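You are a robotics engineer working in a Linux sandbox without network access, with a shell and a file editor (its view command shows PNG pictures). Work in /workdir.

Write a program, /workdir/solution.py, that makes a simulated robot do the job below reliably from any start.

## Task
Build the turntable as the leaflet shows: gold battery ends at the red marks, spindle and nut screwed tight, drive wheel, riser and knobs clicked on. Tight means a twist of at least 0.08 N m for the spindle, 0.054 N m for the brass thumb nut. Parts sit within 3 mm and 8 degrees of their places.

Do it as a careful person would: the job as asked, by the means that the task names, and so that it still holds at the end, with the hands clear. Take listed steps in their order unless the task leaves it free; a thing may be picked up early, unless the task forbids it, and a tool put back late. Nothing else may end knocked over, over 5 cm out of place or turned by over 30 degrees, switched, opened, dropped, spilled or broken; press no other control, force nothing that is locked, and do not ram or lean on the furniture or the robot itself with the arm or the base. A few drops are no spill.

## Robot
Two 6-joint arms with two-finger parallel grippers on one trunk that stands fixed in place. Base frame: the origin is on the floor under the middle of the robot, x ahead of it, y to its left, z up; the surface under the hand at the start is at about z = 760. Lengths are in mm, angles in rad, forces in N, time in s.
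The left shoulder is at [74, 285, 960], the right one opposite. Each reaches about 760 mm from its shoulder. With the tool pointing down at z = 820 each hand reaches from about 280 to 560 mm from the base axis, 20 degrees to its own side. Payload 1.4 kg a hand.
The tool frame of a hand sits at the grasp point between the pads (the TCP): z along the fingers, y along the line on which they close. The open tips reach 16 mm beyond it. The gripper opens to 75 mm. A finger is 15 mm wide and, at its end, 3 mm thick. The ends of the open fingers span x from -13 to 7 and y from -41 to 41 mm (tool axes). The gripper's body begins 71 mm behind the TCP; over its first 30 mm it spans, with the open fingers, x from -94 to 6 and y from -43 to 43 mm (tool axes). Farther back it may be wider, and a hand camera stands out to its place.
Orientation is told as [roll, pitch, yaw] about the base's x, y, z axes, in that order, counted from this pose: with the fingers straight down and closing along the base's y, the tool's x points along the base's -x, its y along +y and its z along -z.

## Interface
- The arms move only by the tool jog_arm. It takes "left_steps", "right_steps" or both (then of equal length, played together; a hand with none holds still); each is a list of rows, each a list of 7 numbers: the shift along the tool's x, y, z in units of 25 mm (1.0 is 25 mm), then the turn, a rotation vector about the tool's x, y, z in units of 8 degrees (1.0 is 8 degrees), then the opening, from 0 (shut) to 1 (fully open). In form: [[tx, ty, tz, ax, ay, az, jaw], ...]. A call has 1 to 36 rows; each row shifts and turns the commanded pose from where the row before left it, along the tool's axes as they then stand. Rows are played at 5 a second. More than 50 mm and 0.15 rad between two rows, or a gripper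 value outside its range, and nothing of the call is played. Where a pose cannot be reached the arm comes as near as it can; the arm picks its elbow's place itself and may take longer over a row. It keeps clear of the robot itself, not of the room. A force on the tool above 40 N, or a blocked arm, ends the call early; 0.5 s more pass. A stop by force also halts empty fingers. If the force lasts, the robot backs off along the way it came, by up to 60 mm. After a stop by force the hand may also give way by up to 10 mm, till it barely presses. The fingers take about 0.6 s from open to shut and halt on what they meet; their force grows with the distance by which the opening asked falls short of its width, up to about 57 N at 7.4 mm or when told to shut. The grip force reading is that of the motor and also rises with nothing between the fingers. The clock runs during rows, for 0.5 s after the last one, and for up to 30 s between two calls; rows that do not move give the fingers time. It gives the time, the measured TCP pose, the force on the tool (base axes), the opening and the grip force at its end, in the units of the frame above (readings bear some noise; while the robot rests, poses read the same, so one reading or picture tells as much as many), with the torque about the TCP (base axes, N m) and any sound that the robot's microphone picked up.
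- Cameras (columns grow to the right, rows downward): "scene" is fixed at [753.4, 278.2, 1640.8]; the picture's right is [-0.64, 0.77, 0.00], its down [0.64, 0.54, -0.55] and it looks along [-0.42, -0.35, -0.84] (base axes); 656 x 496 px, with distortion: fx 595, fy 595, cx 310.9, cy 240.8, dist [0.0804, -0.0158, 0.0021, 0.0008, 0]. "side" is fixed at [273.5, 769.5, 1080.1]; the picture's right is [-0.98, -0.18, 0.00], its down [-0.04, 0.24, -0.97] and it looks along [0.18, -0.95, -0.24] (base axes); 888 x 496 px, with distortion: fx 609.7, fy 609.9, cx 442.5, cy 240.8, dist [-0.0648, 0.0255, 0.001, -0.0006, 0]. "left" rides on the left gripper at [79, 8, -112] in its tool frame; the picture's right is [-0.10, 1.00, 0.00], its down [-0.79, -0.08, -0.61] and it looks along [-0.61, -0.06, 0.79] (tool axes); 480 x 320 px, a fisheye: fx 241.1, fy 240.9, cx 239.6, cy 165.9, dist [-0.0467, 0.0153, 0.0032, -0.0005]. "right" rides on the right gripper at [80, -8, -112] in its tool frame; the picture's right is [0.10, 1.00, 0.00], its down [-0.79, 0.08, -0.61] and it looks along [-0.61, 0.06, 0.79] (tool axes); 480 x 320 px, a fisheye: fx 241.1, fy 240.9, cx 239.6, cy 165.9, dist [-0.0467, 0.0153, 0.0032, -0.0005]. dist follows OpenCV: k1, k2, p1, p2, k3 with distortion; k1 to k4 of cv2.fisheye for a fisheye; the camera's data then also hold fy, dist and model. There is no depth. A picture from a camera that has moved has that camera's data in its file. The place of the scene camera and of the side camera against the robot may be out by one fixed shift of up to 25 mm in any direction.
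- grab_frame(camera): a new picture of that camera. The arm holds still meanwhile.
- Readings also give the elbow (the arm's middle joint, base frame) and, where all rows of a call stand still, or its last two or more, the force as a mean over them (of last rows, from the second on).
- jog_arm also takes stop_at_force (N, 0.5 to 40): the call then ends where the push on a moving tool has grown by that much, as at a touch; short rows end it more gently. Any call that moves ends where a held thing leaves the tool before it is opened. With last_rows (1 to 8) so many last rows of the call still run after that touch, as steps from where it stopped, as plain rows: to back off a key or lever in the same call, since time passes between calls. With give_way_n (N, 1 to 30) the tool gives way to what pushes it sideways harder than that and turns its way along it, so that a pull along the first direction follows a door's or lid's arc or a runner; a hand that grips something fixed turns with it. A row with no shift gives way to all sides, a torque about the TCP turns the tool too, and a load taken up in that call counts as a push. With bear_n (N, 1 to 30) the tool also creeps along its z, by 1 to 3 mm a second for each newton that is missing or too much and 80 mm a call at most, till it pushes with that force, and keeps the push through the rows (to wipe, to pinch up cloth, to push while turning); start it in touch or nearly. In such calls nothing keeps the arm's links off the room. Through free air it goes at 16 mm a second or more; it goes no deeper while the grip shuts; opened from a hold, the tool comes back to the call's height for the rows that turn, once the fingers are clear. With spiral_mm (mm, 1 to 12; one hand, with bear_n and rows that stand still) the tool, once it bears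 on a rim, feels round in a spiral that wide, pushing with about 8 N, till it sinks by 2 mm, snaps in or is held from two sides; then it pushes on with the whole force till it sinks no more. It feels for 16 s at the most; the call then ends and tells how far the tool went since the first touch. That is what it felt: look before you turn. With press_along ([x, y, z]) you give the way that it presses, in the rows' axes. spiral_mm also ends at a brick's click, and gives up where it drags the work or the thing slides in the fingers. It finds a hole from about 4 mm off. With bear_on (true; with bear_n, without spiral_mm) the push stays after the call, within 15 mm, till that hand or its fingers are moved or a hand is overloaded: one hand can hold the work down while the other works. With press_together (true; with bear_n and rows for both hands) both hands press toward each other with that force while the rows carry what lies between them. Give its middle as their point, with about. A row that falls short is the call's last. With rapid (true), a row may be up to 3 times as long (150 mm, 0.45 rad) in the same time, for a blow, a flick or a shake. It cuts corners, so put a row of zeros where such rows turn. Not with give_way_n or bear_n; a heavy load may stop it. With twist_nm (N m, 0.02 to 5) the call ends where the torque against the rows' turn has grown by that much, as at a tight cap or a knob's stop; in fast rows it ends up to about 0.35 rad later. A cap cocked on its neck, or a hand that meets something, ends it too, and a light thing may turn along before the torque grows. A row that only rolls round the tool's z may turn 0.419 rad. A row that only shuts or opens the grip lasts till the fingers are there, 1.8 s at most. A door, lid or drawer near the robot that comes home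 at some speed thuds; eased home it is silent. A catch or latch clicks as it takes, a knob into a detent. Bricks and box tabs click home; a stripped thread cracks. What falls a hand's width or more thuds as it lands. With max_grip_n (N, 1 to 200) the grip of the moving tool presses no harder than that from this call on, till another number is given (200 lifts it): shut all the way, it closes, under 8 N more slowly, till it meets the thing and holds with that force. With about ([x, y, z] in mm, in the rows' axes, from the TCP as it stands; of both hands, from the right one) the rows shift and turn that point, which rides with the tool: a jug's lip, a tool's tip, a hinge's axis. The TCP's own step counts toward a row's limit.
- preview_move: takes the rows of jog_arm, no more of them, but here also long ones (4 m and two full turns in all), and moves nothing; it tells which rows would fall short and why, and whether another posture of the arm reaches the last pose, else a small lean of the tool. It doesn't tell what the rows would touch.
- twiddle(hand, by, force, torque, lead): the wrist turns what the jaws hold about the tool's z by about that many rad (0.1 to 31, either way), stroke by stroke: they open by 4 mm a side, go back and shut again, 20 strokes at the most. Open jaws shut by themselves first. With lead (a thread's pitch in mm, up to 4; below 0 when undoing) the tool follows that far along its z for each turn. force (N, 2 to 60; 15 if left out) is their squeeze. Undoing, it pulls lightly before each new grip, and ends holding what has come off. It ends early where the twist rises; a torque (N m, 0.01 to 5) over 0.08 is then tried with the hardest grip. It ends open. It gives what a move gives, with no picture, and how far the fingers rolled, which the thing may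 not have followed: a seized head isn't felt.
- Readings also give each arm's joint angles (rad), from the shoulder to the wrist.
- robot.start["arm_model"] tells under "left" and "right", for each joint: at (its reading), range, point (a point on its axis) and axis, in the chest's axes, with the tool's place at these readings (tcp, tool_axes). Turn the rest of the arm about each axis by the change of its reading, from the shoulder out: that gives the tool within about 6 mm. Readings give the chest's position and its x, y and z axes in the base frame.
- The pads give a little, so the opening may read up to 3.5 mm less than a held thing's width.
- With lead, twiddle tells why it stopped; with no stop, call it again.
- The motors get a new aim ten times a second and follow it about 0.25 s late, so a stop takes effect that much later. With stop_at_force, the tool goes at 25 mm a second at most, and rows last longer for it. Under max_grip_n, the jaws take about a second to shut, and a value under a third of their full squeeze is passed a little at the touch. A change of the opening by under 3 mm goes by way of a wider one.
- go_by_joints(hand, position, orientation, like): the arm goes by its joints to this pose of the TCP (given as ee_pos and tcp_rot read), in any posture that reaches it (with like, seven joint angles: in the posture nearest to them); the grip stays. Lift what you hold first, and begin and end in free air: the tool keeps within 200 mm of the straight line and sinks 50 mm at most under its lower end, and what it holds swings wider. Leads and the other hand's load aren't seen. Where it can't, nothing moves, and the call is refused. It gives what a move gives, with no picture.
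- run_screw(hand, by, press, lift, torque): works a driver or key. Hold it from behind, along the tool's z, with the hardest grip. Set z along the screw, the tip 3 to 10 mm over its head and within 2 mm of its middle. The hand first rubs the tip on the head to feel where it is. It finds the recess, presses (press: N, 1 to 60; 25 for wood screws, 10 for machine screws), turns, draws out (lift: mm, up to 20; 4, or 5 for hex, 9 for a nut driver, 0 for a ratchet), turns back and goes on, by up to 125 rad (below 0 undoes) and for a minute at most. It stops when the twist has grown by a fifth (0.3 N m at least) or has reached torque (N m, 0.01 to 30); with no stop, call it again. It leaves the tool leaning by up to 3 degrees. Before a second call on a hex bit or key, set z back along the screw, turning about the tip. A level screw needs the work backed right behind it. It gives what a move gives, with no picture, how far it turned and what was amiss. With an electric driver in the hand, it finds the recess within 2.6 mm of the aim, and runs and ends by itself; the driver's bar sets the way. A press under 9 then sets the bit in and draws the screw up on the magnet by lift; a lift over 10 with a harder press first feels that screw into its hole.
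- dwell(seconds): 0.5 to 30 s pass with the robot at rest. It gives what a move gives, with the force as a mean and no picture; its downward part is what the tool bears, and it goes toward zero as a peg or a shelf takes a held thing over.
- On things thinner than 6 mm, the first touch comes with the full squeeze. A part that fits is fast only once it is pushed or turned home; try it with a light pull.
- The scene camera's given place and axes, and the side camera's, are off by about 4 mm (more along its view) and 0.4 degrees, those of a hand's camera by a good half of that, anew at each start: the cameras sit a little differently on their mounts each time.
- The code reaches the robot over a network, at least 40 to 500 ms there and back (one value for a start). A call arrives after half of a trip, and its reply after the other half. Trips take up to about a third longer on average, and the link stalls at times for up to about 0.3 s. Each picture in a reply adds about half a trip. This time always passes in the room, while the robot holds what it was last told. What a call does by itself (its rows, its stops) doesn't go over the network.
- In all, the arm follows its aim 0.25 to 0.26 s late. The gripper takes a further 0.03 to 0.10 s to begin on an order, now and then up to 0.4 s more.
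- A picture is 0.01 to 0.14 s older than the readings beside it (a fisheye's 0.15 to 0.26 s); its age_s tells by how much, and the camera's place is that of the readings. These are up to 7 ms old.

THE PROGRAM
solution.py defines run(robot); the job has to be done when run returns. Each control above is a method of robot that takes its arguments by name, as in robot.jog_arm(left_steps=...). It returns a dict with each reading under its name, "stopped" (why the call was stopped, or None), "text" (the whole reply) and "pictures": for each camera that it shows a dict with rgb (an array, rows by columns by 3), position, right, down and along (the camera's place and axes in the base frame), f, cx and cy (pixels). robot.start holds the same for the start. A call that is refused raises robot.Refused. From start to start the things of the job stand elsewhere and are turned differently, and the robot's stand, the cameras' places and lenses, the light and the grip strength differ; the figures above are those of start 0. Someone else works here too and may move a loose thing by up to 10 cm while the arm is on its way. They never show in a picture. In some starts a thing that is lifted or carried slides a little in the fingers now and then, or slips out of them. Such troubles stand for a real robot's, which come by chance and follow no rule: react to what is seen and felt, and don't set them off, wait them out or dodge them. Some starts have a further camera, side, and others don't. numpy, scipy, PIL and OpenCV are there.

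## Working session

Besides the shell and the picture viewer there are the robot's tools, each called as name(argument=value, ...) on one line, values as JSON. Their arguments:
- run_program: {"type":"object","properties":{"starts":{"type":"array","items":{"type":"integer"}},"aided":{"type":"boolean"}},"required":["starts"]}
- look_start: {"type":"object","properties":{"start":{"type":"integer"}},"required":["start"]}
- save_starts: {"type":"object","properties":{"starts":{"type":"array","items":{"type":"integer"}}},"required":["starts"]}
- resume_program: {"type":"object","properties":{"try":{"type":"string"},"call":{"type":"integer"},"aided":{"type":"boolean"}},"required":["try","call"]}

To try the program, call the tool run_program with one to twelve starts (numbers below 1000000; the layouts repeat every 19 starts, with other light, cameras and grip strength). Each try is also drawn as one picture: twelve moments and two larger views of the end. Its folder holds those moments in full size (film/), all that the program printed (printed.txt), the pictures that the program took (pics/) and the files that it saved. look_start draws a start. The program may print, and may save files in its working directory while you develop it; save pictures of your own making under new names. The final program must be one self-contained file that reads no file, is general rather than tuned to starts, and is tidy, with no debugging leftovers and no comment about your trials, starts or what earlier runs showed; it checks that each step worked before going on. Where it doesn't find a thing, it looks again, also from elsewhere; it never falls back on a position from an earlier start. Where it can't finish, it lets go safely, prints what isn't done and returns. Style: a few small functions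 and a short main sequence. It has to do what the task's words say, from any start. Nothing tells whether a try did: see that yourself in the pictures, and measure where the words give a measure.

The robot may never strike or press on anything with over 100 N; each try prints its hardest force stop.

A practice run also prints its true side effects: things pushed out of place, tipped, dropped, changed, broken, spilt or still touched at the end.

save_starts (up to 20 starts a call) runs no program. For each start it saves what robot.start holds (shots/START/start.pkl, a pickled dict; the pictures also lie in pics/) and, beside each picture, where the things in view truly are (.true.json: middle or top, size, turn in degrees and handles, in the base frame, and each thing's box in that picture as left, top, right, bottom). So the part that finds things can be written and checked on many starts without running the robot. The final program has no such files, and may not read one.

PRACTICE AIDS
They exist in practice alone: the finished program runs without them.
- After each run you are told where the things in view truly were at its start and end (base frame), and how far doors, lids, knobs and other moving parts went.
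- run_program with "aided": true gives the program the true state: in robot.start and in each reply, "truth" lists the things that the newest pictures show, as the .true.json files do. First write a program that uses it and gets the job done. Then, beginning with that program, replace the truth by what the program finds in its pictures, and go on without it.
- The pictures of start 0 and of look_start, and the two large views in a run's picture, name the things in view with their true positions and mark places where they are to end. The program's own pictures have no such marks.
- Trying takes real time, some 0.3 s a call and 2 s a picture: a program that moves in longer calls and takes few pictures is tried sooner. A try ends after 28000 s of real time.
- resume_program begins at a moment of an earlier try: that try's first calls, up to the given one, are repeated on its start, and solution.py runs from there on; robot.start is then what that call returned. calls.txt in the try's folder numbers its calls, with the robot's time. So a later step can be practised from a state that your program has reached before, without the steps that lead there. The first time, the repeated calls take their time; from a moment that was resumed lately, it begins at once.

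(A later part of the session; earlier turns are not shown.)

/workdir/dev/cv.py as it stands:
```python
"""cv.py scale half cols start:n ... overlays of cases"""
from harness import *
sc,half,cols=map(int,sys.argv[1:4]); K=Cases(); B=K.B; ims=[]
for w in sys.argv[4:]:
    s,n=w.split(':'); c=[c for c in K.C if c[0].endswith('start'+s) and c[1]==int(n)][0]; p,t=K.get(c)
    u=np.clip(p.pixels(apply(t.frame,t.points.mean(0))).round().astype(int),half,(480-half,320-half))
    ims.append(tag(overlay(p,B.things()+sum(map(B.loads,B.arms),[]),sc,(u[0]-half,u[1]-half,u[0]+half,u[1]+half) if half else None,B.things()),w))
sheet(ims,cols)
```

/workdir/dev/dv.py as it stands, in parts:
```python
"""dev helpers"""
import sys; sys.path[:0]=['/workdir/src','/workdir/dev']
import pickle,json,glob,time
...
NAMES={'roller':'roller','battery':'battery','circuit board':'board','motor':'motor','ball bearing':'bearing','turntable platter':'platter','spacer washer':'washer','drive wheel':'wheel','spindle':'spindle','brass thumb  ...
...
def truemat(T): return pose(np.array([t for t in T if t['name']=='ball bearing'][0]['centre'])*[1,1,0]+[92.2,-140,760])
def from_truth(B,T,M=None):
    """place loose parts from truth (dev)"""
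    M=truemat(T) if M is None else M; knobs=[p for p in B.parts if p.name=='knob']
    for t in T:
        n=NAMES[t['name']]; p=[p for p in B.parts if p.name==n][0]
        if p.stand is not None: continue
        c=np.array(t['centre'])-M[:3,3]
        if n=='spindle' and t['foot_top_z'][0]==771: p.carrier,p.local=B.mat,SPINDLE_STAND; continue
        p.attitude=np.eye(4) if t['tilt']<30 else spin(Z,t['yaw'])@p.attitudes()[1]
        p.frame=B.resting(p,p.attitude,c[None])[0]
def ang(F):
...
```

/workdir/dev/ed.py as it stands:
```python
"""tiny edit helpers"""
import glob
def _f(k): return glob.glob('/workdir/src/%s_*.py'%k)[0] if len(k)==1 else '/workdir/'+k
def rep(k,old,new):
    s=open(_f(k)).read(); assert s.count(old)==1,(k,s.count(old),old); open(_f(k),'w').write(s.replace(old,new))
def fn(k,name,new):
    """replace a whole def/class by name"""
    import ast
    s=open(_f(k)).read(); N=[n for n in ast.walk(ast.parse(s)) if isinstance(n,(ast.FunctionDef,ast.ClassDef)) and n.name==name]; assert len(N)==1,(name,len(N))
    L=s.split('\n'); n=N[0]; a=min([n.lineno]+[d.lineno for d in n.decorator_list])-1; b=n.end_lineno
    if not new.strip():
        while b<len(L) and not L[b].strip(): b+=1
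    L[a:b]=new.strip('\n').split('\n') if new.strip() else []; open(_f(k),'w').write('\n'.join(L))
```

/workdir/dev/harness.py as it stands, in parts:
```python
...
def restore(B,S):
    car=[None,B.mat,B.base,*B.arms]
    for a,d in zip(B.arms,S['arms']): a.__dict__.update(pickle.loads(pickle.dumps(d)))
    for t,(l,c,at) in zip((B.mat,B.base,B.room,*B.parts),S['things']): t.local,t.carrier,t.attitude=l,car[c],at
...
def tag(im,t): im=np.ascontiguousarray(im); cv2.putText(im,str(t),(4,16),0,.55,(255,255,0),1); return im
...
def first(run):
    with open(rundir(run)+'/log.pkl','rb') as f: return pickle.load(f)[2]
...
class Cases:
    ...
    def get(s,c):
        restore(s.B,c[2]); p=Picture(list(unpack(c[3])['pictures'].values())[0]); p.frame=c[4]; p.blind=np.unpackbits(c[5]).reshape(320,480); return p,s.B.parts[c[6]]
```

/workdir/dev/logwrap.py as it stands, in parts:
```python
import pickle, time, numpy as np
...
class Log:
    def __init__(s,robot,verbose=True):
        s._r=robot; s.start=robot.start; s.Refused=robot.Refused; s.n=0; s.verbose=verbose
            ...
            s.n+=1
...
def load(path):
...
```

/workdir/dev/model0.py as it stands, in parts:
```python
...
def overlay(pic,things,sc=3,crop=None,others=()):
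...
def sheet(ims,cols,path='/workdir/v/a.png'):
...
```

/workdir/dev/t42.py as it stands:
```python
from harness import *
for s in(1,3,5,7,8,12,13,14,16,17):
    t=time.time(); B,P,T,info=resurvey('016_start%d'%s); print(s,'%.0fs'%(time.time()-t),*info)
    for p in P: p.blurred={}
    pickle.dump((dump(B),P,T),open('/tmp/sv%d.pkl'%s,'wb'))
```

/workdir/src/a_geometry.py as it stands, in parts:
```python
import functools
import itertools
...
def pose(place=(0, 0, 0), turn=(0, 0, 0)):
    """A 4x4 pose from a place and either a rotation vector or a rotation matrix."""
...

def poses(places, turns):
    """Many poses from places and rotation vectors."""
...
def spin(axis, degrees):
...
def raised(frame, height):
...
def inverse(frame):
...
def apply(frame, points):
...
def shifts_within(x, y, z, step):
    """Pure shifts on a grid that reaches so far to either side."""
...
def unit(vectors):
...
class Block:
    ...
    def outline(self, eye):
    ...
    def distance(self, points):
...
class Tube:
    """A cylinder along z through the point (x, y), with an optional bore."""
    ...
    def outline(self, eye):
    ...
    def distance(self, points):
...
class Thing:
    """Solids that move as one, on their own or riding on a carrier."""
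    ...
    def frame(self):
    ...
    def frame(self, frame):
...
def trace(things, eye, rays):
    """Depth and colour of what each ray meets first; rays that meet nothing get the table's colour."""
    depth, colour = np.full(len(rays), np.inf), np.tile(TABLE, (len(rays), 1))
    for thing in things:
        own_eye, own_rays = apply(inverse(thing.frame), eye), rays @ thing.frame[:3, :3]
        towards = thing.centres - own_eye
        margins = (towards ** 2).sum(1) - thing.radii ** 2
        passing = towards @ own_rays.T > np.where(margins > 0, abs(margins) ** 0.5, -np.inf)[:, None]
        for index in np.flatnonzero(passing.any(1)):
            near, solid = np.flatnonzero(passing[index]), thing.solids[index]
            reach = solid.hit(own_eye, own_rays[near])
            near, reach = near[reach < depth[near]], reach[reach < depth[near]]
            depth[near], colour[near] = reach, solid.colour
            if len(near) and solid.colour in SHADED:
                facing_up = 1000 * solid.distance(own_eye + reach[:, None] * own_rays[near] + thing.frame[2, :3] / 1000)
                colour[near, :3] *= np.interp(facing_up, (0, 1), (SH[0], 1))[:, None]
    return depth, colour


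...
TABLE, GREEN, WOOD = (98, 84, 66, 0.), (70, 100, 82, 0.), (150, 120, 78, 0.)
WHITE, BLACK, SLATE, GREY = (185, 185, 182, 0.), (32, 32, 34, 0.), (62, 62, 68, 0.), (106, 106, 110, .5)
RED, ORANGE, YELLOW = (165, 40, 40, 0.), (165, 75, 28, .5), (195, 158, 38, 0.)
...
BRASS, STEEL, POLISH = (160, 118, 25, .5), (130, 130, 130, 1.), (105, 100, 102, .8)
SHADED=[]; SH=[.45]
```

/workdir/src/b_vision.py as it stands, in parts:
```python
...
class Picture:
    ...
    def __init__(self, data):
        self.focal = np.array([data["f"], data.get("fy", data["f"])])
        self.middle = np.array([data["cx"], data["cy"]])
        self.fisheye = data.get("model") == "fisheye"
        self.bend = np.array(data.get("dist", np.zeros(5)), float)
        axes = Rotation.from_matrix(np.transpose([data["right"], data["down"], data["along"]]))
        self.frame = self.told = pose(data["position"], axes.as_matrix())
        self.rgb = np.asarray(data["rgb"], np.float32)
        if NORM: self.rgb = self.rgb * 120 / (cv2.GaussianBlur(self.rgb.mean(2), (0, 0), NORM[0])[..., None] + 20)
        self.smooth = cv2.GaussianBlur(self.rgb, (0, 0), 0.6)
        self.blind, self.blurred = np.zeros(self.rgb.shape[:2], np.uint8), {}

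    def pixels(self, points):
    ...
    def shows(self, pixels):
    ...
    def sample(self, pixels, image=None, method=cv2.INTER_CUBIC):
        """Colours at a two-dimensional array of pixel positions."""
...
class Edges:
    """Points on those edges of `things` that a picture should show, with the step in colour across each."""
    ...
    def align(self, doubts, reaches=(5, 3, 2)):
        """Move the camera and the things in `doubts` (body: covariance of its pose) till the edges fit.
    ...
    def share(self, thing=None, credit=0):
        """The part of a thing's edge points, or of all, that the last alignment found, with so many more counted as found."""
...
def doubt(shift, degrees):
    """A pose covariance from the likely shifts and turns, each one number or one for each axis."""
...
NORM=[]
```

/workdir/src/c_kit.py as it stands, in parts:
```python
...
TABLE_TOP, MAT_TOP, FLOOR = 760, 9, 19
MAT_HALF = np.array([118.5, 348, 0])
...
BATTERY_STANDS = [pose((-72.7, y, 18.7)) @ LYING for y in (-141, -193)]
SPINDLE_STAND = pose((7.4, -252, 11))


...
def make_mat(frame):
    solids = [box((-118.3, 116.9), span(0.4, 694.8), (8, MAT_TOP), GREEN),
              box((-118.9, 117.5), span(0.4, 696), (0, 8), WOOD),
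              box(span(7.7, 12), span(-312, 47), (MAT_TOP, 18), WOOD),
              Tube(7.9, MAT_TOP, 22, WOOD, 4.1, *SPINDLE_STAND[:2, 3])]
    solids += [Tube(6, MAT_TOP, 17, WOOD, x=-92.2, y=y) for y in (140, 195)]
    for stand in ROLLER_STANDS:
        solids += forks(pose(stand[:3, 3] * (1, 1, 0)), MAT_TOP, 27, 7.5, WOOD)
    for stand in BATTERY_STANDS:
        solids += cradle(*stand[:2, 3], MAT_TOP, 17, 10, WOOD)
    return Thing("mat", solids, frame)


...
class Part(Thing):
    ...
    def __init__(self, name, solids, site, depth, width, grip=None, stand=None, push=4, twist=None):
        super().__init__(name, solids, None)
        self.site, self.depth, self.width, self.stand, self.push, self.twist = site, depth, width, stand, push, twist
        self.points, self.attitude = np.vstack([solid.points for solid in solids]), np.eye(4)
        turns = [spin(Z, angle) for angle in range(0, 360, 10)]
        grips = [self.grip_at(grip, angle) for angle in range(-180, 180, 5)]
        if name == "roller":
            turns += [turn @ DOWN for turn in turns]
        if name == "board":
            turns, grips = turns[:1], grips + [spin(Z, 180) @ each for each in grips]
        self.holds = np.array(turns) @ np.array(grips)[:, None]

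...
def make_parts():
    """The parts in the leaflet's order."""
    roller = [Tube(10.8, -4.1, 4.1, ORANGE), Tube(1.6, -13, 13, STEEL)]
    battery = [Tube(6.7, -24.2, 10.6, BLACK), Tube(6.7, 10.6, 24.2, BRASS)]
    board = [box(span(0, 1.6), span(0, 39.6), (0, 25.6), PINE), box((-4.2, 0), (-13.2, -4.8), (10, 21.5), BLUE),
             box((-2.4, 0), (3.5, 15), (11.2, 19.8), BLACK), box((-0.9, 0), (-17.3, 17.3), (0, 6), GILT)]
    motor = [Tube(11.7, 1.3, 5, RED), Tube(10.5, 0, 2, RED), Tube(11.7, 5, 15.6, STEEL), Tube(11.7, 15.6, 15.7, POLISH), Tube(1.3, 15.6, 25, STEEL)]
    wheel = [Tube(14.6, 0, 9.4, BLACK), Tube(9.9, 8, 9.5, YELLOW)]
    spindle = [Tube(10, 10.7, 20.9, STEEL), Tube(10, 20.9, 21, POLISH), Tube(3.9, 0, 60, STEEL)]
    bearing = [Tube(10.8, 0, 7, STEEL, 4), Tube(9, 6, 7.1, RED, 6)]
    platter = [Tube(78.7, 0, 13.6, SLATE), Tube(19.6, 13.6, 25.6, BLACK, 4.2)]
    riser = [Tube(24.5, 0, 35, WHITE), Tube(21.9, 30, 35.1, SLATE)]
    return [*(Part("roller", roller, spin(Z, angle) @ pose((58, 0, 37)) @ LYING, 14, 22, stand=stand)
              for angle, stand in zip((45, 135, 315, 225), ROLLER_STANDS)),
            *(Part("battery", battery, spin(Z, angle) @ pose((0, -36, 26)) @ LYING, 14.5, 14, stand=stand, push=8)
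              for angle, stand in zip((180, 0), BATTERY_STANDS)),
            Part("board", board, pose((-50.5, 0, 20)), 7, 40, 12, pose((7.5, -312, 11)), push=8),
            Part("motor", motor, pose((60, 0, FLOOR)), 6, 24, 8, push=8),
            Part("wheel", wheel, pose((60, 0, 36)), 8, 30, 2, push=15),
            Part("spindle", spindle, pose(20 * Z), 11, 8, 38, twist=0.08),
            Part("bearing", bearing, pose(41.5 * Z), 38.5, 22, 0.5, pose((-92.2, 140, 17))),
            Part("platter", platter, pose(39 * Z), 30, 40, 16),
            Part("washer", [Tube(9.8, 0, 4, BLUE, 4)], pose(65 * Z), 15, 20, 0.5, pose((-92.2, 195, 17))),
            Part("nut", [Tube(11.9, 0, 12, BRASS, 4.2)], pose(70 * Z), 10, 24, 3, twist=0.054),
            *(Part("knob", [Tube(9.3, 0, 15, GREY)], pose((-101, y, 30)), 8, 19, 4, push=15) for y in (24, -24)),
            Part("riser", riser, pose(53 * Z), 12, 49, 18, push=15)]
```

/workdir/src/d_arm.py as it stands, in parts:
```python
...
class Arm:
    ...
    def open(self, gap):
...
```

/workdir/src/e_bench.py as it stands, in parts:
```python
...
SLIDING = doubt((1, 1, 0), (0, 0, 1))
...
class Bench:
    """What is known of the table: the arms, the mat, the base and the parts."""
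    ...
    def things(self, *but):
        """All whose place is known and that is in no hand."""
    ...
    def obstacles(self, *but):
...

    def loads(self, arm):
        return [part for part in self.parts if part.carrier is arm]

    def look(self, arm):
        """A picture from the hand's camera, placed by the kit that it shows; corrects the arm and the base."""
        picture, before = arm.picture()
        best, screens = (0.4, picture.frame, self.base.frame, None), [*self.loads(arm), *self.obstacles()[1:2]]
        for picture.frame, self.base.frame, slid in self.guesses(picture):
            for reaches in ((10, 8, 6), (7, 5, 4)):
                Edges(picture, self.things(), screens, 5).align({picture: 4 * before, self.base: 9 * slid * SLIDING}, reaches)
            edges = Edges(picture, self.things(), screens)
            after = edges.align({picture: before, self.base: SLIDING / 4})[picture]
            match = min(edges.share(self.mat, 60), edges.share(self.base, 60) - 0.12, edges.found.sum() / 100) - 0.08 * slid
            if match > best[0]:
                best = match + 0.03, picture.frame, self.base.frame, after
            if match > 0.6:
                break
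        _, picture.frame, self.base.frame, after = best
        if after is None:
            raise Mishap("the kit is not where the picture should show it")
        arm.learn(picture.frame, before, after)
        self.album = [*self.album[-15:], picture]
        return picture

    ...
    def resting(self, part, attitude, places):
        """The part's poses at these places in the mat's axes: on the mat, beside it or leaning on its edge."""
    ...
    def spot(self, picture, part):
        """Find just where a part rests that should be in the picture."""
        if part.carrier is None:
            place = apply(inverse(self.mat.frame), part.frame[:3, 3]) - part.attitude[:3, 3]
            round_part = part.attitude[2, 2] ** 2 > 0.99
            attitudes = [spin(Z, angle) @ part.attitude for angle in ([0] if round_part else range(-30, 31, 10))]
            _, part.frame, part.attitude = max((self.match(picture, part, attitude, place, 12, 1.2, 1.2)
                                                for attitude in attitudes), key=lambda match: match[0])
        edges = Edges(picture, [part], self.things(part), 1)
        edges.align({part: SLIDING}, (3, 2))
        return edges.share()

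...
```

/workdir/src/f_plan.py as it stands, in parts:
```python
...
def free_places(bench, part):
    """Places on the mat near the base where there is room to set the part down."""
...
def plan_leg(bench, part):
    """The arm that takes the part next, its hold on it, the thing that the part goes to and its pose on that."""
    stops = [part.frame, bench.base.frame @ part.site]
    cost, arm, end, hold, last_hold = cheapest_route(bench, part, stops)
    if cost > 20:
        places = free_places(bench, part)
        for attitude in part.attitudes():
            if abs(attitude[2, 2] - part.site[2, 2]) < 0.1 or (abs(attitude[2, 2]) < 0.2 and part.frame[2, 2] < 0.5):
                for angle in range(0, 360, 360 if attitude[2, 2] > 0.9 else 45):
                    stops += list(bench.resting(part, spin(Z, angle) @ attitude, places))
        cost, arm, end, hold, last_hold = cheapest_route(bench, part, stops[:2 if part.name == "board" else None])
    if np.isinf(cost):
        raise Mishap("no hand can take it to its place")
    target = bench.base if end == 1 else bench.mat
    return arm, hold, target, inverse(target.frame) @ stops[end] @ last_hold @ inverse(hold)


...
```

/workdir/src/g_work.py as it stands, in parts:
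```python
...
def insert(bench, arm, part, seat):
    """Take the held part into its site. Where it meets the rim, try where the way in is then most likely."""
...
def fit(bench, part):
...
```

```bash
cd /workdir; cat > /tmp/e.py <<'EOF'
import sys; sys.path.insert(0,'/workdir/dev')
from ed import *
rep('a','''            near, reach = near[reach < depth[near]], reach[reach < depth[near]]
            depth[near], colour[near] = reach, solid.colour
            if len(near) and solid.colour in SHADED:
                facing_up = 1000 * solid.distance(own_eye + reach[:, None] * own_rays[near] + thing.frame[2, :3] / 1000)
                colour[near, :3] *= np.interp(facing_up, (0, 1), (SH[0], 1))[:, None]
''','''            first = reach < depth[near]
            depth[near[first]], colour[near[first]] = reach[first], solid.colour
''')
rep('a','SHADED=[]; SH=[.45]\n',''); rep('b','NORM=[]\n','')
rep('b','''        self.rgb = np.asarray(data["rgb"], np.float32)
        if NORM: self.rgb = self.rgb * 120 / (cv2.GaussianBlur(self.rgb.mean(2), (0, 0), NORM[0])[..., None] + 20)
''','''        rgb = np.asarray(data["rgb"], np.float32)
        self.rgb = 120 * rgb / (cv2.GaussianBlur(rgb.mean(2), (0, 0), 12)[..., None] + 20)
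''')
rep('c','[Tube(9.3, 0, 15, GREY)], pose((-101','knob, pose((-101')
rep('c','''    riser = [''','''    knob = [Tube(8.9, 0, 14.9, SLATE), Tube(8.8, 14, 15, GREY)]
    riser = [''')
rep('e','min(edges.share(self.mat, 60), edges.share(self.base, 60) - 0.12, edges','min(edges.share(), edges.share(self.base, 60) - 0.1, edges')
EOF
python3 /tmp/e.py; cat > dev/t44.py <<'EOF'
from harness import *
K=Cases(); B=K.B; ims=[]
for c in K.C:
    p,t=K.get(c); f=t.frame
    e=Edges(p,[t],B.things(t),1); e.align({t:doubt(1,1)},(3,2))
    if e.share()<.6 or t.name=='knob' and c[1]%2:
        h=30; u=np.clip(p.pixels(apply(t.frame,t.points.mean(0))).round().astype(int),h,(480-h,320-h))
        ims.append(tag(overlay(p,[t],5,(u[0]-h,u[1]-h,u[0]+h,u[1]+h),B.things()),'%s:%d %.2f'%(c[0][9:],c[1],e.share())))
print(len(ims)); sheet(ims[:24],6)
EOF
cd dev; grep -n "def overlay" -A14 model0.py;  python3 t44.py
```

```text
71:def overlay(pic,things,sc=3,crop=None,others=()):
72-    e=Edges(pic,things,others,spacing=1); _,uv,n=e.lay()
73-    im=cv2.resize(pic.rgb,None,fx=sc,fy=sc,interpolation=cv2.INTER_CUBIC).clip(0,255).astype(np.uint8)
74-    if len(uv):
75-      off,st=e.measure(uv,n,2)
76-      for p,o,s in zip((uv+.5)*sc-.5,off,st):
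77-        x,y=int(round(p[0])),int(round(p[1])); im[y:y+1+(sc>3),x:x+1+(sc>3)]=(0,255,255) if abs(o)<.8 and s>3 else (255,0,255)
78-    if crop is not None: im=im[crop[1]*sc:crop[3]*sc,crop[0]*sc:crop[2]*sc]
79-    return im
80-def sheet(ims,cols,path='/workdir/v/a.png'):
81-    h=max(i.shape[0] for i in ims);w=max(i.shape[1] for i in ims)
82-    W=np.zeros((h*((len(ims)+cols-1)//cols),w*cols,3),np.uint8)
83-    for j,i in enumerate(ims): W[h*(j//cols):h*(j//cols)+i.shape[0],w*(j%cols):w*(j%cols)+i.shape[1]]=i
84-    cv2.imwrite(path,W[...,::-1])
13
```

View /workdir/v/a.png

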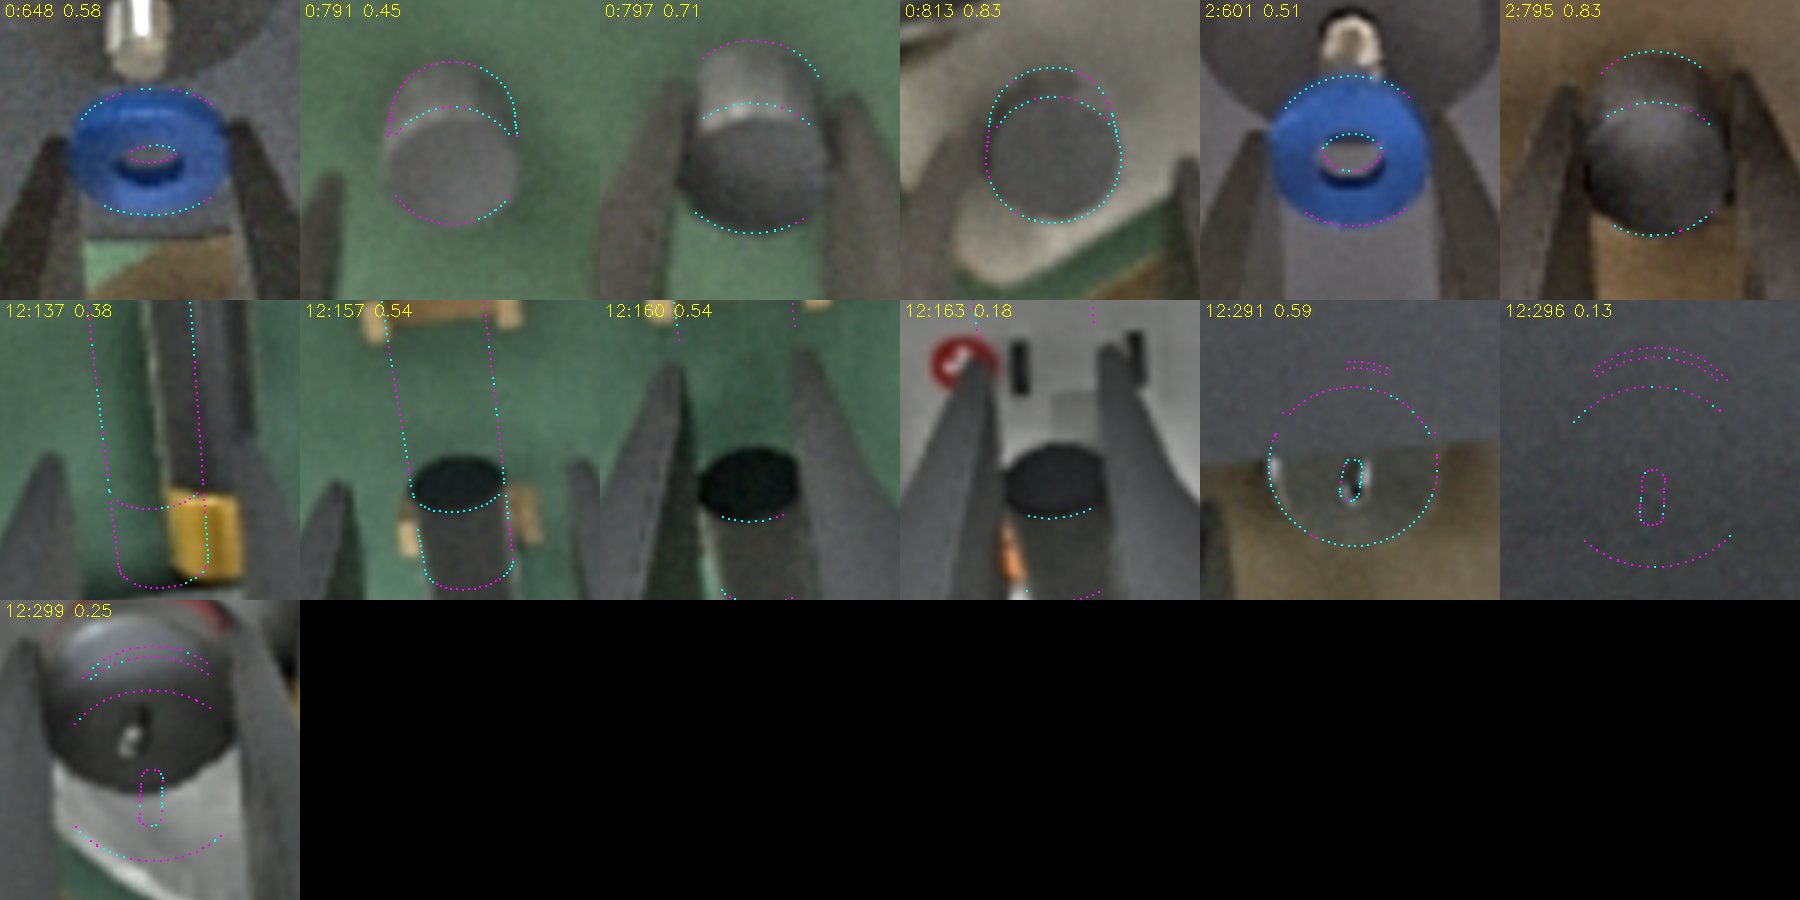

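```bash
cd /workdir; awk '{n=substr($1,2)+0; if(n>=120&&n<=165) print}' runs/012_start12/notes.txt | cut -c1-110; cd dev; python3 cv.py 1 0 3 12:123 12:134 12:137 12:154 12:157 12:160 2>&1 | tail -1; python3 - <<'EOF'
import pickle
C=pickle.load(open('/tmp/cases.pkl','rb'))
print([c[1] for c in C if c[0][9:]=='12' and 110<c[1]<170])
EOF
```

```text
#122   look r 0.79 1523 [0.5,-0.6,-0.4,-0.1,0.1,-0.1] base [-0.1,0.1,-0.1]
#122   spot 0.72 96 [-0.1,-0.7,0.,-0.,-0.,1.1]
#122   TRUTH [0.4,0.6,0.] -45.00 90 [783.0, 810.0]
#122 PLAN battery 4 left (0, 0) mat (0, 45) t=162
#125   look l 0.84 2017 [0.4,0.8,-0.9,0.3,0.1,-0.] base [0.2,-0.1,-0.]
#125   spot 0.86 148 [-0.1,0.1,0.,0.,0.,0.4]
#128   settle 2 [-0.,0.7,-0.4]
#129   shut 13.20 23.30 [-0.4,0.3,0.1,0.,-0.,-0.]
#130   look l 0.79 1947 [-0.3,-0.8,-0.9,0.,-0.,-0.1] base [0.3,0.,-0.]
#130   spot 0.92 63 [0.2,0.1,0.,0.,-0.,0.5]
#133   look l 0.74 1350 [0.6,-0.7,0.1,-0.2,-0.2,0.] base [0.5,-0.4,-0.3]
#133   inhand 0.81 70 [0.,0.,-0.,-0.,-0.,0.] free [1.1,-0.3,-0.8,3.4,-4.1,-3.3]
#137   look l 0.70 1483 [0.4,-0.3,0.2,-0.2,-0.,0.2] base [0.4,-0.3,-0.2]
#137   spot 0.87 116 [-7.1,6.8,0.,0.,-0.,0.]
#137   TRUTH [0.9,0.2,0.3] -45.00 90 [767.0, 785.0]
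#137 PLAN battery 4 left (5, -135) base (5, 0) t=194
#139   look l 0.74 1395 [-0.8,0.9,0.6,0.6,0.1,-0.5] base [0.2,-0.3,-0.]
#139   spot 0.90 143 [-0.2,-0.1,0.,-0.,0.,0.1]
#141   settle 1 [-0.3,0.3,0.6]
#142   shut 13.10 24.00 [-1.1,0.,-1.4,-0.,0.4,-0.]
#143   look l 0.76 1294 [1.1,-0.5,-0.1,-0.1,-0.,-0.] base [0.3,-0.3,-0.]
#143   spot 0.87 53 [-0.1,0.1,0.,-0.,-0.,0.2]
#146   look l 0.79 1616 [1.8,-2.,1.7,-0.6,-0.6,0.3] base [0.3,0.1,-0.]
#146   inhand 1.00 73 [0.,-0.,0.,-0.,0.,-0.] free [-1.1,0.3,1.3,-0.,1.3,0.1]
#147   settle 0 [-0.3,-0.,-0.9]
#148   look l 0.79 1606 [0.3,-0.1,0.3,0.,0.,0.] base [0.3,0.1,-0.]
#148   inhand 0.99 68 [0.,0.,0.,-0.,-0.,0.] free [-1.1,0.2,1.2,0.,1.3,-0.1]
#148   settle 0 [2.,-0.8,3.4]
#149 DIP battery 0 [0.,0.] [-1.3,-0.6,-5.8]
#150 SUNK -0.84
#152   press 8 [0.1,-0.3,1.,-0.,0.1,-0.1]
#152 PRESSED [-0.1,-1.2,0.2]
#155   look l 0.76 1748 [0.1,1.5,-1.6,-0.,0.1,0.2] base [0.4,-0.,0.]
#155   spot 0.76 119 [-0.1,-0.5,-0.,0.,0.,0.1]
#155   TRUTH [-0.1,-0.5,0.] 90.00 90 [777.0, 795.0]
#155 PLAN battery 5 left (0, 0) base (0, 0) t=225
#157   look l 0.82 1817 [-3.,2.4,-0.3,0.6,-0.1,-0.3] base [0.2,-0.1,-0.1]
#157   spot 0.37 145 [-1.8,0.1,0.,-0.,0.,-0.2]
#158   settle 0 [0.5,0.5,0.7]
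#159   shut 12.90 17.60 [-1.,-0.6,-0.1,0.,-0.,-0.1]
#160   look l 0.79 1554 [0.2,-0.5,-0.8,0.,-0.,0.] base [0.2,-0.2,-0.]
#160   spot 0.36 74 [0.4,0.,0.,0.,0.,-0.2]
#163   look l 0.76 1780 [0.9,-1.2,2.5,-0.3,-0.2,-0.] base [0.2,-0.,-0.]
#163   inhand 0.23 66 [0.,-0.,0.,0.,0.,-0.] free [0.8,0.,-0.8,0.,-0.5,1.7]
#164   ! jog_arm stopped in row 2 (left hand): the held thing left the tool; the commanded pose is now the mea
IndexError: list index out of range
[122, 125, 130, 133, 137, 139, 143, 146, 155, 157, 160, 163]
```

```bash
cd /workdir; cat > /tmp/e.py <<'EOF'
import sys; sys.path.insert(0,'/workdir/dev')
from ed import *
rep('c','knob = [Tube(8.9, 0, 14.9, SLATE), Tube(8.8, 14, 15, GREY)]','knob = [Tube(9, 0, 7, LEAD), Tube(8.6, 7, 14.5, LEAD), Tube(8.55, 14, 14.6, GREY)]')
rep('a','''WHITE, BLACK, SLATE, GREY = (185, 185, 182, 0.), (32, 32, 34, 0.), (62, 62, 68, 0.), (106, 106, 110, .5)''','''WHITE, BLACK, SLATE = (185, 185, 182, 0.), (32, 32, 34, 0.), (62, 62, 68, 0.)''')
open('/workdir/src/a_geometry.py','a').write('GREY, LEAD = (106, 106, 110, .7), (50, 50, 52, .7)\n')
rep('c','''              Tube(7.9, MAT_TOP, 22, WOOD, 4.1, *SPINDLE_STAND[:2, 3])]''','''              Tube(7.9, 11, 22, WOOD, 4.1, 7.4, -252), Tube(7.9, MAT_TOP, 11, WOOD, 0, 7.4, -252)]''')
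rep('c','SPINDLE_STAND = pose((7.4, -252, 11))\n','')
rep('c','self.points, self.attitude = np.vstack([solid.points for solid in solids]), np.eye(4)','''self.points = np.vstack([solid.points for solid in solids])
        self.middle = (self.points[:, 2].min() + self.points[:, 2].max()) / 2 * Z
        self.size = np.linalg.norm(self.points - self.middle, axis=1).max()''')
fn('c','attitudes','''
    def attitudes(self, step):
        """The poses in which the part can rest on a flat ground with its middle over the origin, so many degrees apart."""
        tilts = [spin(Y, angle) @ pose(-self.middle) for angle in range(-1, 361 if self.name == "board" else 182)]
        heights = [-apply(tilt, self.points)[:, 2].min() for tilt in tilts]
        return [raised(spin(Z, angle) @ tilts[i], heights[i]) for i in range(1, len(tilts) - 1)
                if heights[i] < min(heights[i - 1], heights[i + 1])
                for angle in range(0, 360, step if self.name == "board" or abs(tilts[i][2, 2]) < 0.99 else 360)]
''')
fn('e','resting','''
    def grounds(self, part, places):
        """The poses of the ground under the part at these places in the mat's axes; it slopes over the mat's edge."""
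        places, eye = places * (1, 1, 0), apply(self.mat.frame, 1e5 * Z)
        rays = unit(apply(self.mat.frame, places) - eye)
        heights = 1e5 + trace(self.things(part), eye, rays)[0][:, None] * rays[:, 2:]
        outward = places - np.clip(places, -MAT_HALF, MAT_HALF)
        beyond, radius = np.linalg.norm(outward, axis=1, keepdims=True), part.width / 2
        lean = MAT_TOP / (beyond + radius) * (beyond < radius - 1)
        return self.mat.frame @ poses(places + Z * np.maximum(lean * radius, heights), np.cross(Z, unit(outward)) * lean)
''')
fn('e','spot','''
    def spot(self, picture, part, reach=12):
        """Find just where a part rests that should be in the picture; gives the share of its edges that fit."""
        around = pose(apply(part.frame, part.middle))
        angles = range(-20, 21, 5) if reach and (part.name == "board" or abs(part.frame[2, 2]) < 0.9) else [0]
        slides = around @ np.vstack([shifts_within(reach, reach, 0, 1.2) @ spin(Z, angle) for angle in angles]) @ inverse(around)
        part.frame = slides[Edges(picture, [part], self.screens(part)).scores(slides, 1.2).argmax()] @ part.frame
        edges = Edges(picture, [part], self.screens(part), 1)
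        edges.align({part: SLIDING}, (3, 2))
        return edges.share()
''')
fn('e','match','')
rep('e','''    def loads(self, arm):''','''    def screens(self, *but):
        """All that may hide something from a camera."""
        return self.obstacles(*but)[1:]

    def loads(self, arm):''')
rep('e','*self.obstacles()[1:2]]','*self.screens(*self.things())]')
open('/workdir/src/e_bench.py','a').write('''

def sight(bench, picture, points):
    """How well a picture shows these points: from 1 for straight down to 0 for not at all."""
    eye = picture.frame[:3, 3]
    rays = unit(points - eye)
    return picture.shows(picture.pixels(points)) * np.isinf(trace([bench.stand], eye, rays)[0]) * rays[:, 2] ** 4


def oddities(bench, pictures):
    """The places, in the mat's axes, where the pictures show most edges that belong to nothing known."""
    places = shifts_within(180, 480, 0, 4)[:, :3, 3] + (-32, 0, 16)
    points, votes, weights = apply(bench.mat.frame, places), 0, 0.1
    for picture in pictures:
        known = picture.blind.copy()
        pixels = picture.pixels(np.vstack([apply(thing.frame, solid.outline(apply(inverse(thing.frame), picture.frame[:3, 3]))[0])
                                           for thing in bench.screens() for solid in thing.solids]))
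        known[tuple(np.rint(pixels[picture.shows(pixels)]).astype(int).T[::-1])] = 1
        slopes = np.linalg.norm(np.dstack(picture.slopes(1.2)), axis=2) * (cv2.dilate(known, np.ones((7, 7))) == 0)
        odd = cv2.GaussianBlur(np.clip(slopes / 3 - 1, 0, 1), (0, 0), 9)
        weight = sight(bench, picture, points).reshape(241, -1)
        votes, weights = votes + weight * picture.sample(picture.pixels(points).reshape(241, -1, 2), odd), weights + weight
    odd = votes / weights
    peaks = (odd * (odd == cv2.dilate(odd, np.ones((5, 5))))).ravel()
    return places[np.argsort(-peaks)[:min(40, np.count_nonzero(peaks > 0.04))]]


def best_views(bench, pictures, point):
    """Up to three of the pictures, those that show the ground round a point best."""
    sights = np.array([sight(bench, picture, point + shifts_within(15, 15, 0, 15)[:, :3, 3]).min() for picture in pictures])
    return [pictures[index] for index in np.argsort(-sights)[:3] if sights[index] > 0.1]


def hunches(bench, part, pictures):
    """The resting poses near the oddities in which the part's edges match the pictures best."""
    found, reach = [], 8 + 0.7 * part.size
    for place in oddities(bench, pictures):
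        grounds = bench.grounds(part, place + shifts_within(reach, reach, 0, 1.5 + reach / 40)[:, :3, 3])
        for picture, attitude in itertools.product(best_views(bench, pictures, apply(bench.mat.frame, place))[:1], part.attitudes(15)):
            ghost = Thing(part.name, part.solids, grounds[len(grounds) // 2] @ attitude)
            scores = Edges(picture, [ghost], [bench.mat, bench.base], 3).scores(grounds @ attitude @ inverse(ghost.frame), 1.2)
            found.append((scores.max(), grounds[scores.argmax()] @ attitude))
    return sorted(found, key=lambda each: -each[0])[:8]
''')
rep('f','''        for attitude in part.attitudes():
            if abs(attitude[2, 2] - part.site[2, 2]) < 0.1 or (abs(attitude[2, 2]) < 0.2 and part.frame[2, 2] < 0.5):
                for angle in range(0, 360, 360 if attitude[2, 2] > 0.9 else 45):
                    stops += list(bench.resting(part, spin(Z, angle) @ attitude, places))
''','''        for attitude in part.attitudes(45):
            if abs(attitude[2, 2] - part.site[2, 2]) < 0.1 or (abs(attitude[2, 2]) < 0.2 and part.frame[2, 2] < 0.5):
                stops += list(grounds @ attitude)
''')
rep('f','        places = free_places(bench, part)\n','        grounds = bench.grounds(part, free_places(bench, part))\n')
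fn('dev/dv.py','from_truth','''
def from_truth(B,T,M=None):
    """place loose parts from truth (dev)"""
    M=truemat(T) if M is None else M
    for t in T:
        n=NAMES[t['name']]; p=[p for p in B.parts if p.name==n][0]
        if p.stand is not None: continue
        c=np.array(t['centre'])-M[:3,3]
        p.frame=B.grounds(p,c[None])[0]@(np.eye(4) if t['tilt']<30 else spin(Z,t['yaw'])@[a for a in p.attitudes(360) if abs(a[2,2])<.3][0])
''')
EOF
python3 /tmp/e.py; cat > dev/t45.py <<'EOF'
from harness import *
for p in make_parts()[3:]: print(p.name,round(p.size),[(round(np.degrees(np.arctan2(a[0,2],a[2,2]))),round(apply(a,p.middle)[2],1).item()) for a in p.attitudes(360)])
EOF
cd dev; python3 t45.py; python3 t42.py
```

```text
roller 13 [(0, 13.0), (44, 10.5), (90, 10.8), (136, 10.5), (180, 13.0)]
battery 25 [(0, 24.2), (90, 6.7), (180, 24.2)]
battery 25 [(0, 24.2), (90, 6.7), (180, 24.2)]
board 24 [(0, 12.8), (90, 0.8), (180, 12.8), (-90, 4.2)]
motor 16 [(0, 12.5), (90, 11.7), (138, 10.2), (180, 12.5)]
wheel 15 [(0, 4.8), (90, 14.6), (180, 4.8)]
spindle 30 [(0, 30.0), (99, 8.5), (180, 30.0)]
bearing 11 [(0, 3.6), (90, 10.8), (180, 3.6)]
platter 80 [(0, 12.8), (90, 78.7), (180, 12.8)]
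washer 10 [(0, 2.0), (90, 9.8), (180, 2.0)]
nut 13 [(0, 6.0), (90, 11.9), (180, 6.0)]
knob 12 [(0, 7.3), (93, 9.0), (180, 7.3)]
knob 12 [(0, 7.3), (93, 9.0), (180, 7.3)]
riser 30 [(0, 17.5), (90, 24.5), (180, 17.5)]
1 5s l77/96 l81/94 l89/100 l100/100 l79/77 l72/88 l79/84 l79/93 l85/96 r83/100 r86/100 r87/100 r87/89 r75/97
3 5s l77/96 l82/95 l88/100 l99/100 l72/76 l74/97 l80/93 l72/94 l66/94 r83/100 r93/100 r95/100 r87/93 r72/92
5 5s l88/94 l73/95* l85/100 l82/100 l92/100 l89/98 l94/93 l78/94 r88/96 r80/100 r94/100 r80/100 r82/98 r70/96
7 5s l72/95 l83/93 l96/100 l100/100 l71/71 l70/95(1.1) l81/89 l72/94 l63/94 r83/100 r92/100 r97/100 r91/92 r76/92
8 5s r93/96 l65/93 l84/93 l84/100 l65/100* l83/100 l72/96 r79/91 r82/94 r86/100 r95/100 r85/100 r87/97 r83/94
12 8s l72/95* l89/97 l80/94 l83/100 l79/94 l84/95 l84/94 l79/87 l78/93 l83/92 r92/100 r85/100 r87/94 r78/89
13 7s l75/95 l89/96 l74/96 l60/99* l69/91 l72/93 l75/87 l66/82 l83/93 r80/99* r91/100 r87/96 r88/92 r86/92
14 6s l78/95 l81/93 l92/100 l99/100 l95/100 l87/100 l74/98 l66/93 r81/100* r86/100 r94/100 r87/100 r89/99 r75/96
16 5s l70/94 l85/96 l88/100 l79/100 l72/100 l89/94 l73/97 l66/93 r85/99 r84/100 r92/100 r87/100 r86/99 r75/94
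17 7s l74/96* l87/97 l94/100 l95/100 l64/85(1.4) l68/98(1.8) l81/93(1.0) l83/85 l73/91 r82/99 r86/98 r71/97 r81/94 r74/90
```

```bash
cd /workdir; cat >> src/e_bench.py <<'EOF'


def confirm(bench, part, frame, pictures, freedom):
    """Fit the part from this pose to the pictures that show it best; gives the share of its edges that fit, and its pose."""
    ghost, views = Thing(part.name, part.solids, frame), best_views(bench, pictures, apply(frame, part.middle))
    for reaches in ((4, 3), (2,)):
        left, shares = freedom, []
        for picture in map(copy.copy, views):
            edges = Edges(picture, [ghost], bench.screens(), 1)
            left = edges.align({ghost: left, picture: doubt(0.4, 0)}, reaches)[ghost]
            shares.append(edges.share())
    return sum(shares) / (len(shares) + 0.2), ghost.frame
EOF
sed -i 's/^import functools/import copy\nimport functools/' src/a_geometry.py
cat > dev/t46.py <<'EOF'
from harness import *
IDX=eval(sys.argv[1])
for s in map(int,sys.argv[2:]):
    st,P,T=pickle.load(open('/tmp/sv%d.pkl'%s,'rb'))
    class R: start=first('016_start%d'%s)
    B=Bench(R,np.eye(4)); restore(B,st); B.obstacles(); P=[P[i] for i in IDX]; M=truemat(T); out=[]; t0=time.time()
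    for p in sorted([p for p in B.parts if p.local is None],key=lambda p:-p.width):
        no=len(oddities(B,P)); hs=hunches(B,p,P)
        cs=sorted([(*confirm(B,p,f,P,9*SLIDING),sc) for sc,f in hs],key=lambda c:-c[0])
        if not cs: out.append(p.name+' NONE'); continue
        c=[apply(inverse(B.mat.frame)@x[1],p.middle) for x in cs]
        tr=[np.array(t['centre'])-M[:3,3] for t in T if NAMES[t['name']]==p.name][0]
        other=[x[0] for x,y in zip(cs,c) if np.linalg.norm(y-c[0])>12]; alt=[x[0] for x,y in zip(cs,c) if np.linalg.norm(y-c[0])<12 and x[1][:3,2]@cs[0][1][:3,2]<.9]
        out.append('%s[%d] %.0f(%.0f) o%.0f a%.0f e%.1f%s'%(p.name[:3],no,100*cs[0][0],100*cs[0][2],100*max(other,default=0),100*max(alt,default=0),np.linalg.norm(c[0]-tr),'' if cs[0][1][2,2]>.99 else ' T%.0f'%np.degrees(np.arccos(cs[0][1][2,2]))))
        p.frame=cs[0][1]
    print(s,'%.0fs'%(time.time()-t0),'; '.join(out),flush=True)
EOF
cd dev; sed -i 's/pose(20 \* Z), 11, 8, 38, twist/pose(20 * Z), 11, 21, 14, twist/' ../src/c_kit.py; python3 t46.py "[0,1,2,3,8,9,10]" 1 3 5 7 8 & python3 t46.py "[0,1,2,3,8,9,10]" 12 13 14 16 17; wait
```

```text
12 100s ris[40] 83(84) o41 a83 e1.2; pla[40] 77(40) o10 a38 e0.5; whe[40] 91(81) o45 a91 e0.5; mot[40] 61(64) o44 a37 e0.5; nut[40] 26(47) o0 a26 e440.8 T90; spi[40] 60(64) o58 a0 e619.0 T99; kno[40] 61(59) o52 a49 e723.6 T93; kno[40] 52(61) o50 a0 e214.2 T93
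1 103s ris[40] 83(80) o77 a80 e292.0 T90; pla[40] 73(44) o25 a20 e209.7 T180; whe[40] 83(79) o47 a83 e0.4; mot[40] 63(70) o43 a51 e235.6; nut[40] 49(49) o43 a45 e168.2 T90; spi[40] 75(72) o56 a37 e0.6; kno[40] 69(60) o63 a0 e0.6; kno[40] 63(60) o60 a0 e120.6
13 98s ris[40] 73(71) o45 a62 e0.8; pla[40] 74(52) o9 a70 e0.5; whe[40] 91(72) o46 a91 e0.3 T180; mot[40] 69(72) o58 a0 e0.5; nut[40] 63(65) o0 a62 e7.1 T90; spi[40] 69(80) o48 a0 e0.6; kno[40] 46(70) o0 a46 e173.5 T93; kno[40] 44(70) o0 a39 e175.4 T93
3 107s ris[40] 83(77) o24 a82 e1.0; pla[40] 50(38) o0 a35 e218.2 T180; whe[40] 91(74) o49 a91 e0.6 T180; mot[40] 81(69) o57 a0 e1.4; nut[40] 44(51) o39 a43 e216.2 T90; spi[40] 61(65) o53 a59 e3.7 T180; kno[40] 61(59) o43 a59 e820.6 T93; kno[40] 55(60) o43 a55 e787.4 T93
14 108s ris[40] 78(74) o72 a70 e1.3; pla[40] 37(33) o17 a0 e270.2 T90; whe[40] 91(80) o49 a91 e0.5; mot[40] 66(69) o59 a0 e2.4; nut[40] 56(65) o0 a56 e6.4 T90; spi[40] 72(78) o43 a0 e0.4; kno[40] 87(63) o69 a0 e0.6; kno[40] 69(66) o66 a0 e148.8
5 110s ris[40] 89(70) o72 a85 e1.2 T13; pla[40] 71(47) o18 a46 e1.1; whe[40] 91(81) o74 a91 e0.4; mot[40] 65(59) o61 a0 e0.7; nut[40] 47(60) o0 a45 e6.5 T90; spi[40] 60(78) o54 a55 e0.9; kno[40] 87(64) o57 a0 e0.9; kno[40] 61(59) o57 a54 e222.7 T93
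16 106s ris[40] 81(80) o20 a78 e1.7 T14; pla[40] 34(36) o0 a30 e320.1 T90; whe[40] 83(81) o66 a83 e0.4; mot[40] 66(70) o60 a0 e1.5; nut[40] 41(60) o0 a40 e6.1 T90; spi[40] 68(69) o63 a0 e0.6; kno[40] 48(64) o47 a47 e113.3 T93; kno[40] 85(60) o48 a0 e0.6
7 100s ris[40] 85(79) o58 a82 e1.2; pla[40] 54(37) o15 a27 e209.8 T180; whe[40] 91(81) o60 a91 e0.4; mot[40] 79(61) o63 a0 e1.0; nut[40] 44(70) o0 a42 e5.9 T90; spi[40] 52(62) o44 a0 e679.9 T99; kno[40] 77(64) o58 a0 e152.2; kno[40] 72(58) o58 a0 e0.4
8 89s ris[40] 83(81) o71 a83 e2.3 T12; pla[40] 65(35) o32 a30 e1.5; whe[40] 43(63) o42 a0 e187.2 T90; mot[40] 70(75) o41 a63 e716.4; nut[40] 0(63) o0 a0 e498.0 T90; spi[40] 69(80) o66 a57 e0.3; kno[40] 0(68) o0 a0 e155.9 T93; kno[40] 48(60) o34 a48 e579.6 T93
17 102s ris[40] 81(69) o73 a0 e373.7 T90; pla[40] 62(37) o30 a43 e0.7; whe[40] 83(79) o74 a83 e0.4; mot[40] 65(61) o61 a39 e561.7; nut[40] 66(57) o45 a66 e196.4 T90; spi[40] 75(63) o64 a35 e0.6; kno[40] 58(60) o57 a45 e751.9 T93; kno[40] 56(66) o55 a0 e153.4 T93
```

```bash
cd /workdir; cat >> dev/harness.py <<'EOF'
def sv(s,IDX=(0,1,2,3,8,9,10)):
    st,P,T=pickle.load(open('/tmp/sv%d.pkl'%s,'rb'))
    class R: start=first('016_start%d'%s)
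    B=Bench(R,np.eye(4)); restore(B,st); B.obstacles(); return B,[P[i] for i in IDX],T
def mosaic(B,P):
    y,x=np.meshgrid(np.arange(-480,481),np.arange(-215,151)); pts=apply(B.mat.frame,np.stack([x,y,0*x+14],-1))
    W=np.array([sight(B,p,pts.reshape(-1,3)).reshape(x.shape) for p in P]); I=np.array([p.sample(p.pixels(pts)) for p in P])
    return (np.take_along_axis(I,W.argmax(0)[None,...,None],0)[0]*(W.max(0)>.02)[...,None]).clip(0,255).astype(np.uint8)
EOF
cat > dev/t47.py <<'EOF'
from harness import *
ims=[]
for s in map(int,sys.argv[2:]):
    B,P,T=sv(s,eval(sys.argv[1])); im=mosaic(B,P)
    for i,o in enumerate(oddities(B,P)):
        c=(int(o[1]+480),int(o[0]+215)); cv2.circle(im,c,2,(255,0,255),-1); cv2.putText(im,str(i),(c[0]+6,c[1]),0,.35,(255,255,0))
    ims.append(tag(im,s))
sheet(ims,2)
EOF
cd dev; python3 t47.py "[0,1,2,3,8,9,10]" 1 3 8 12 13 17 && echo ok
```

```text
ok
```

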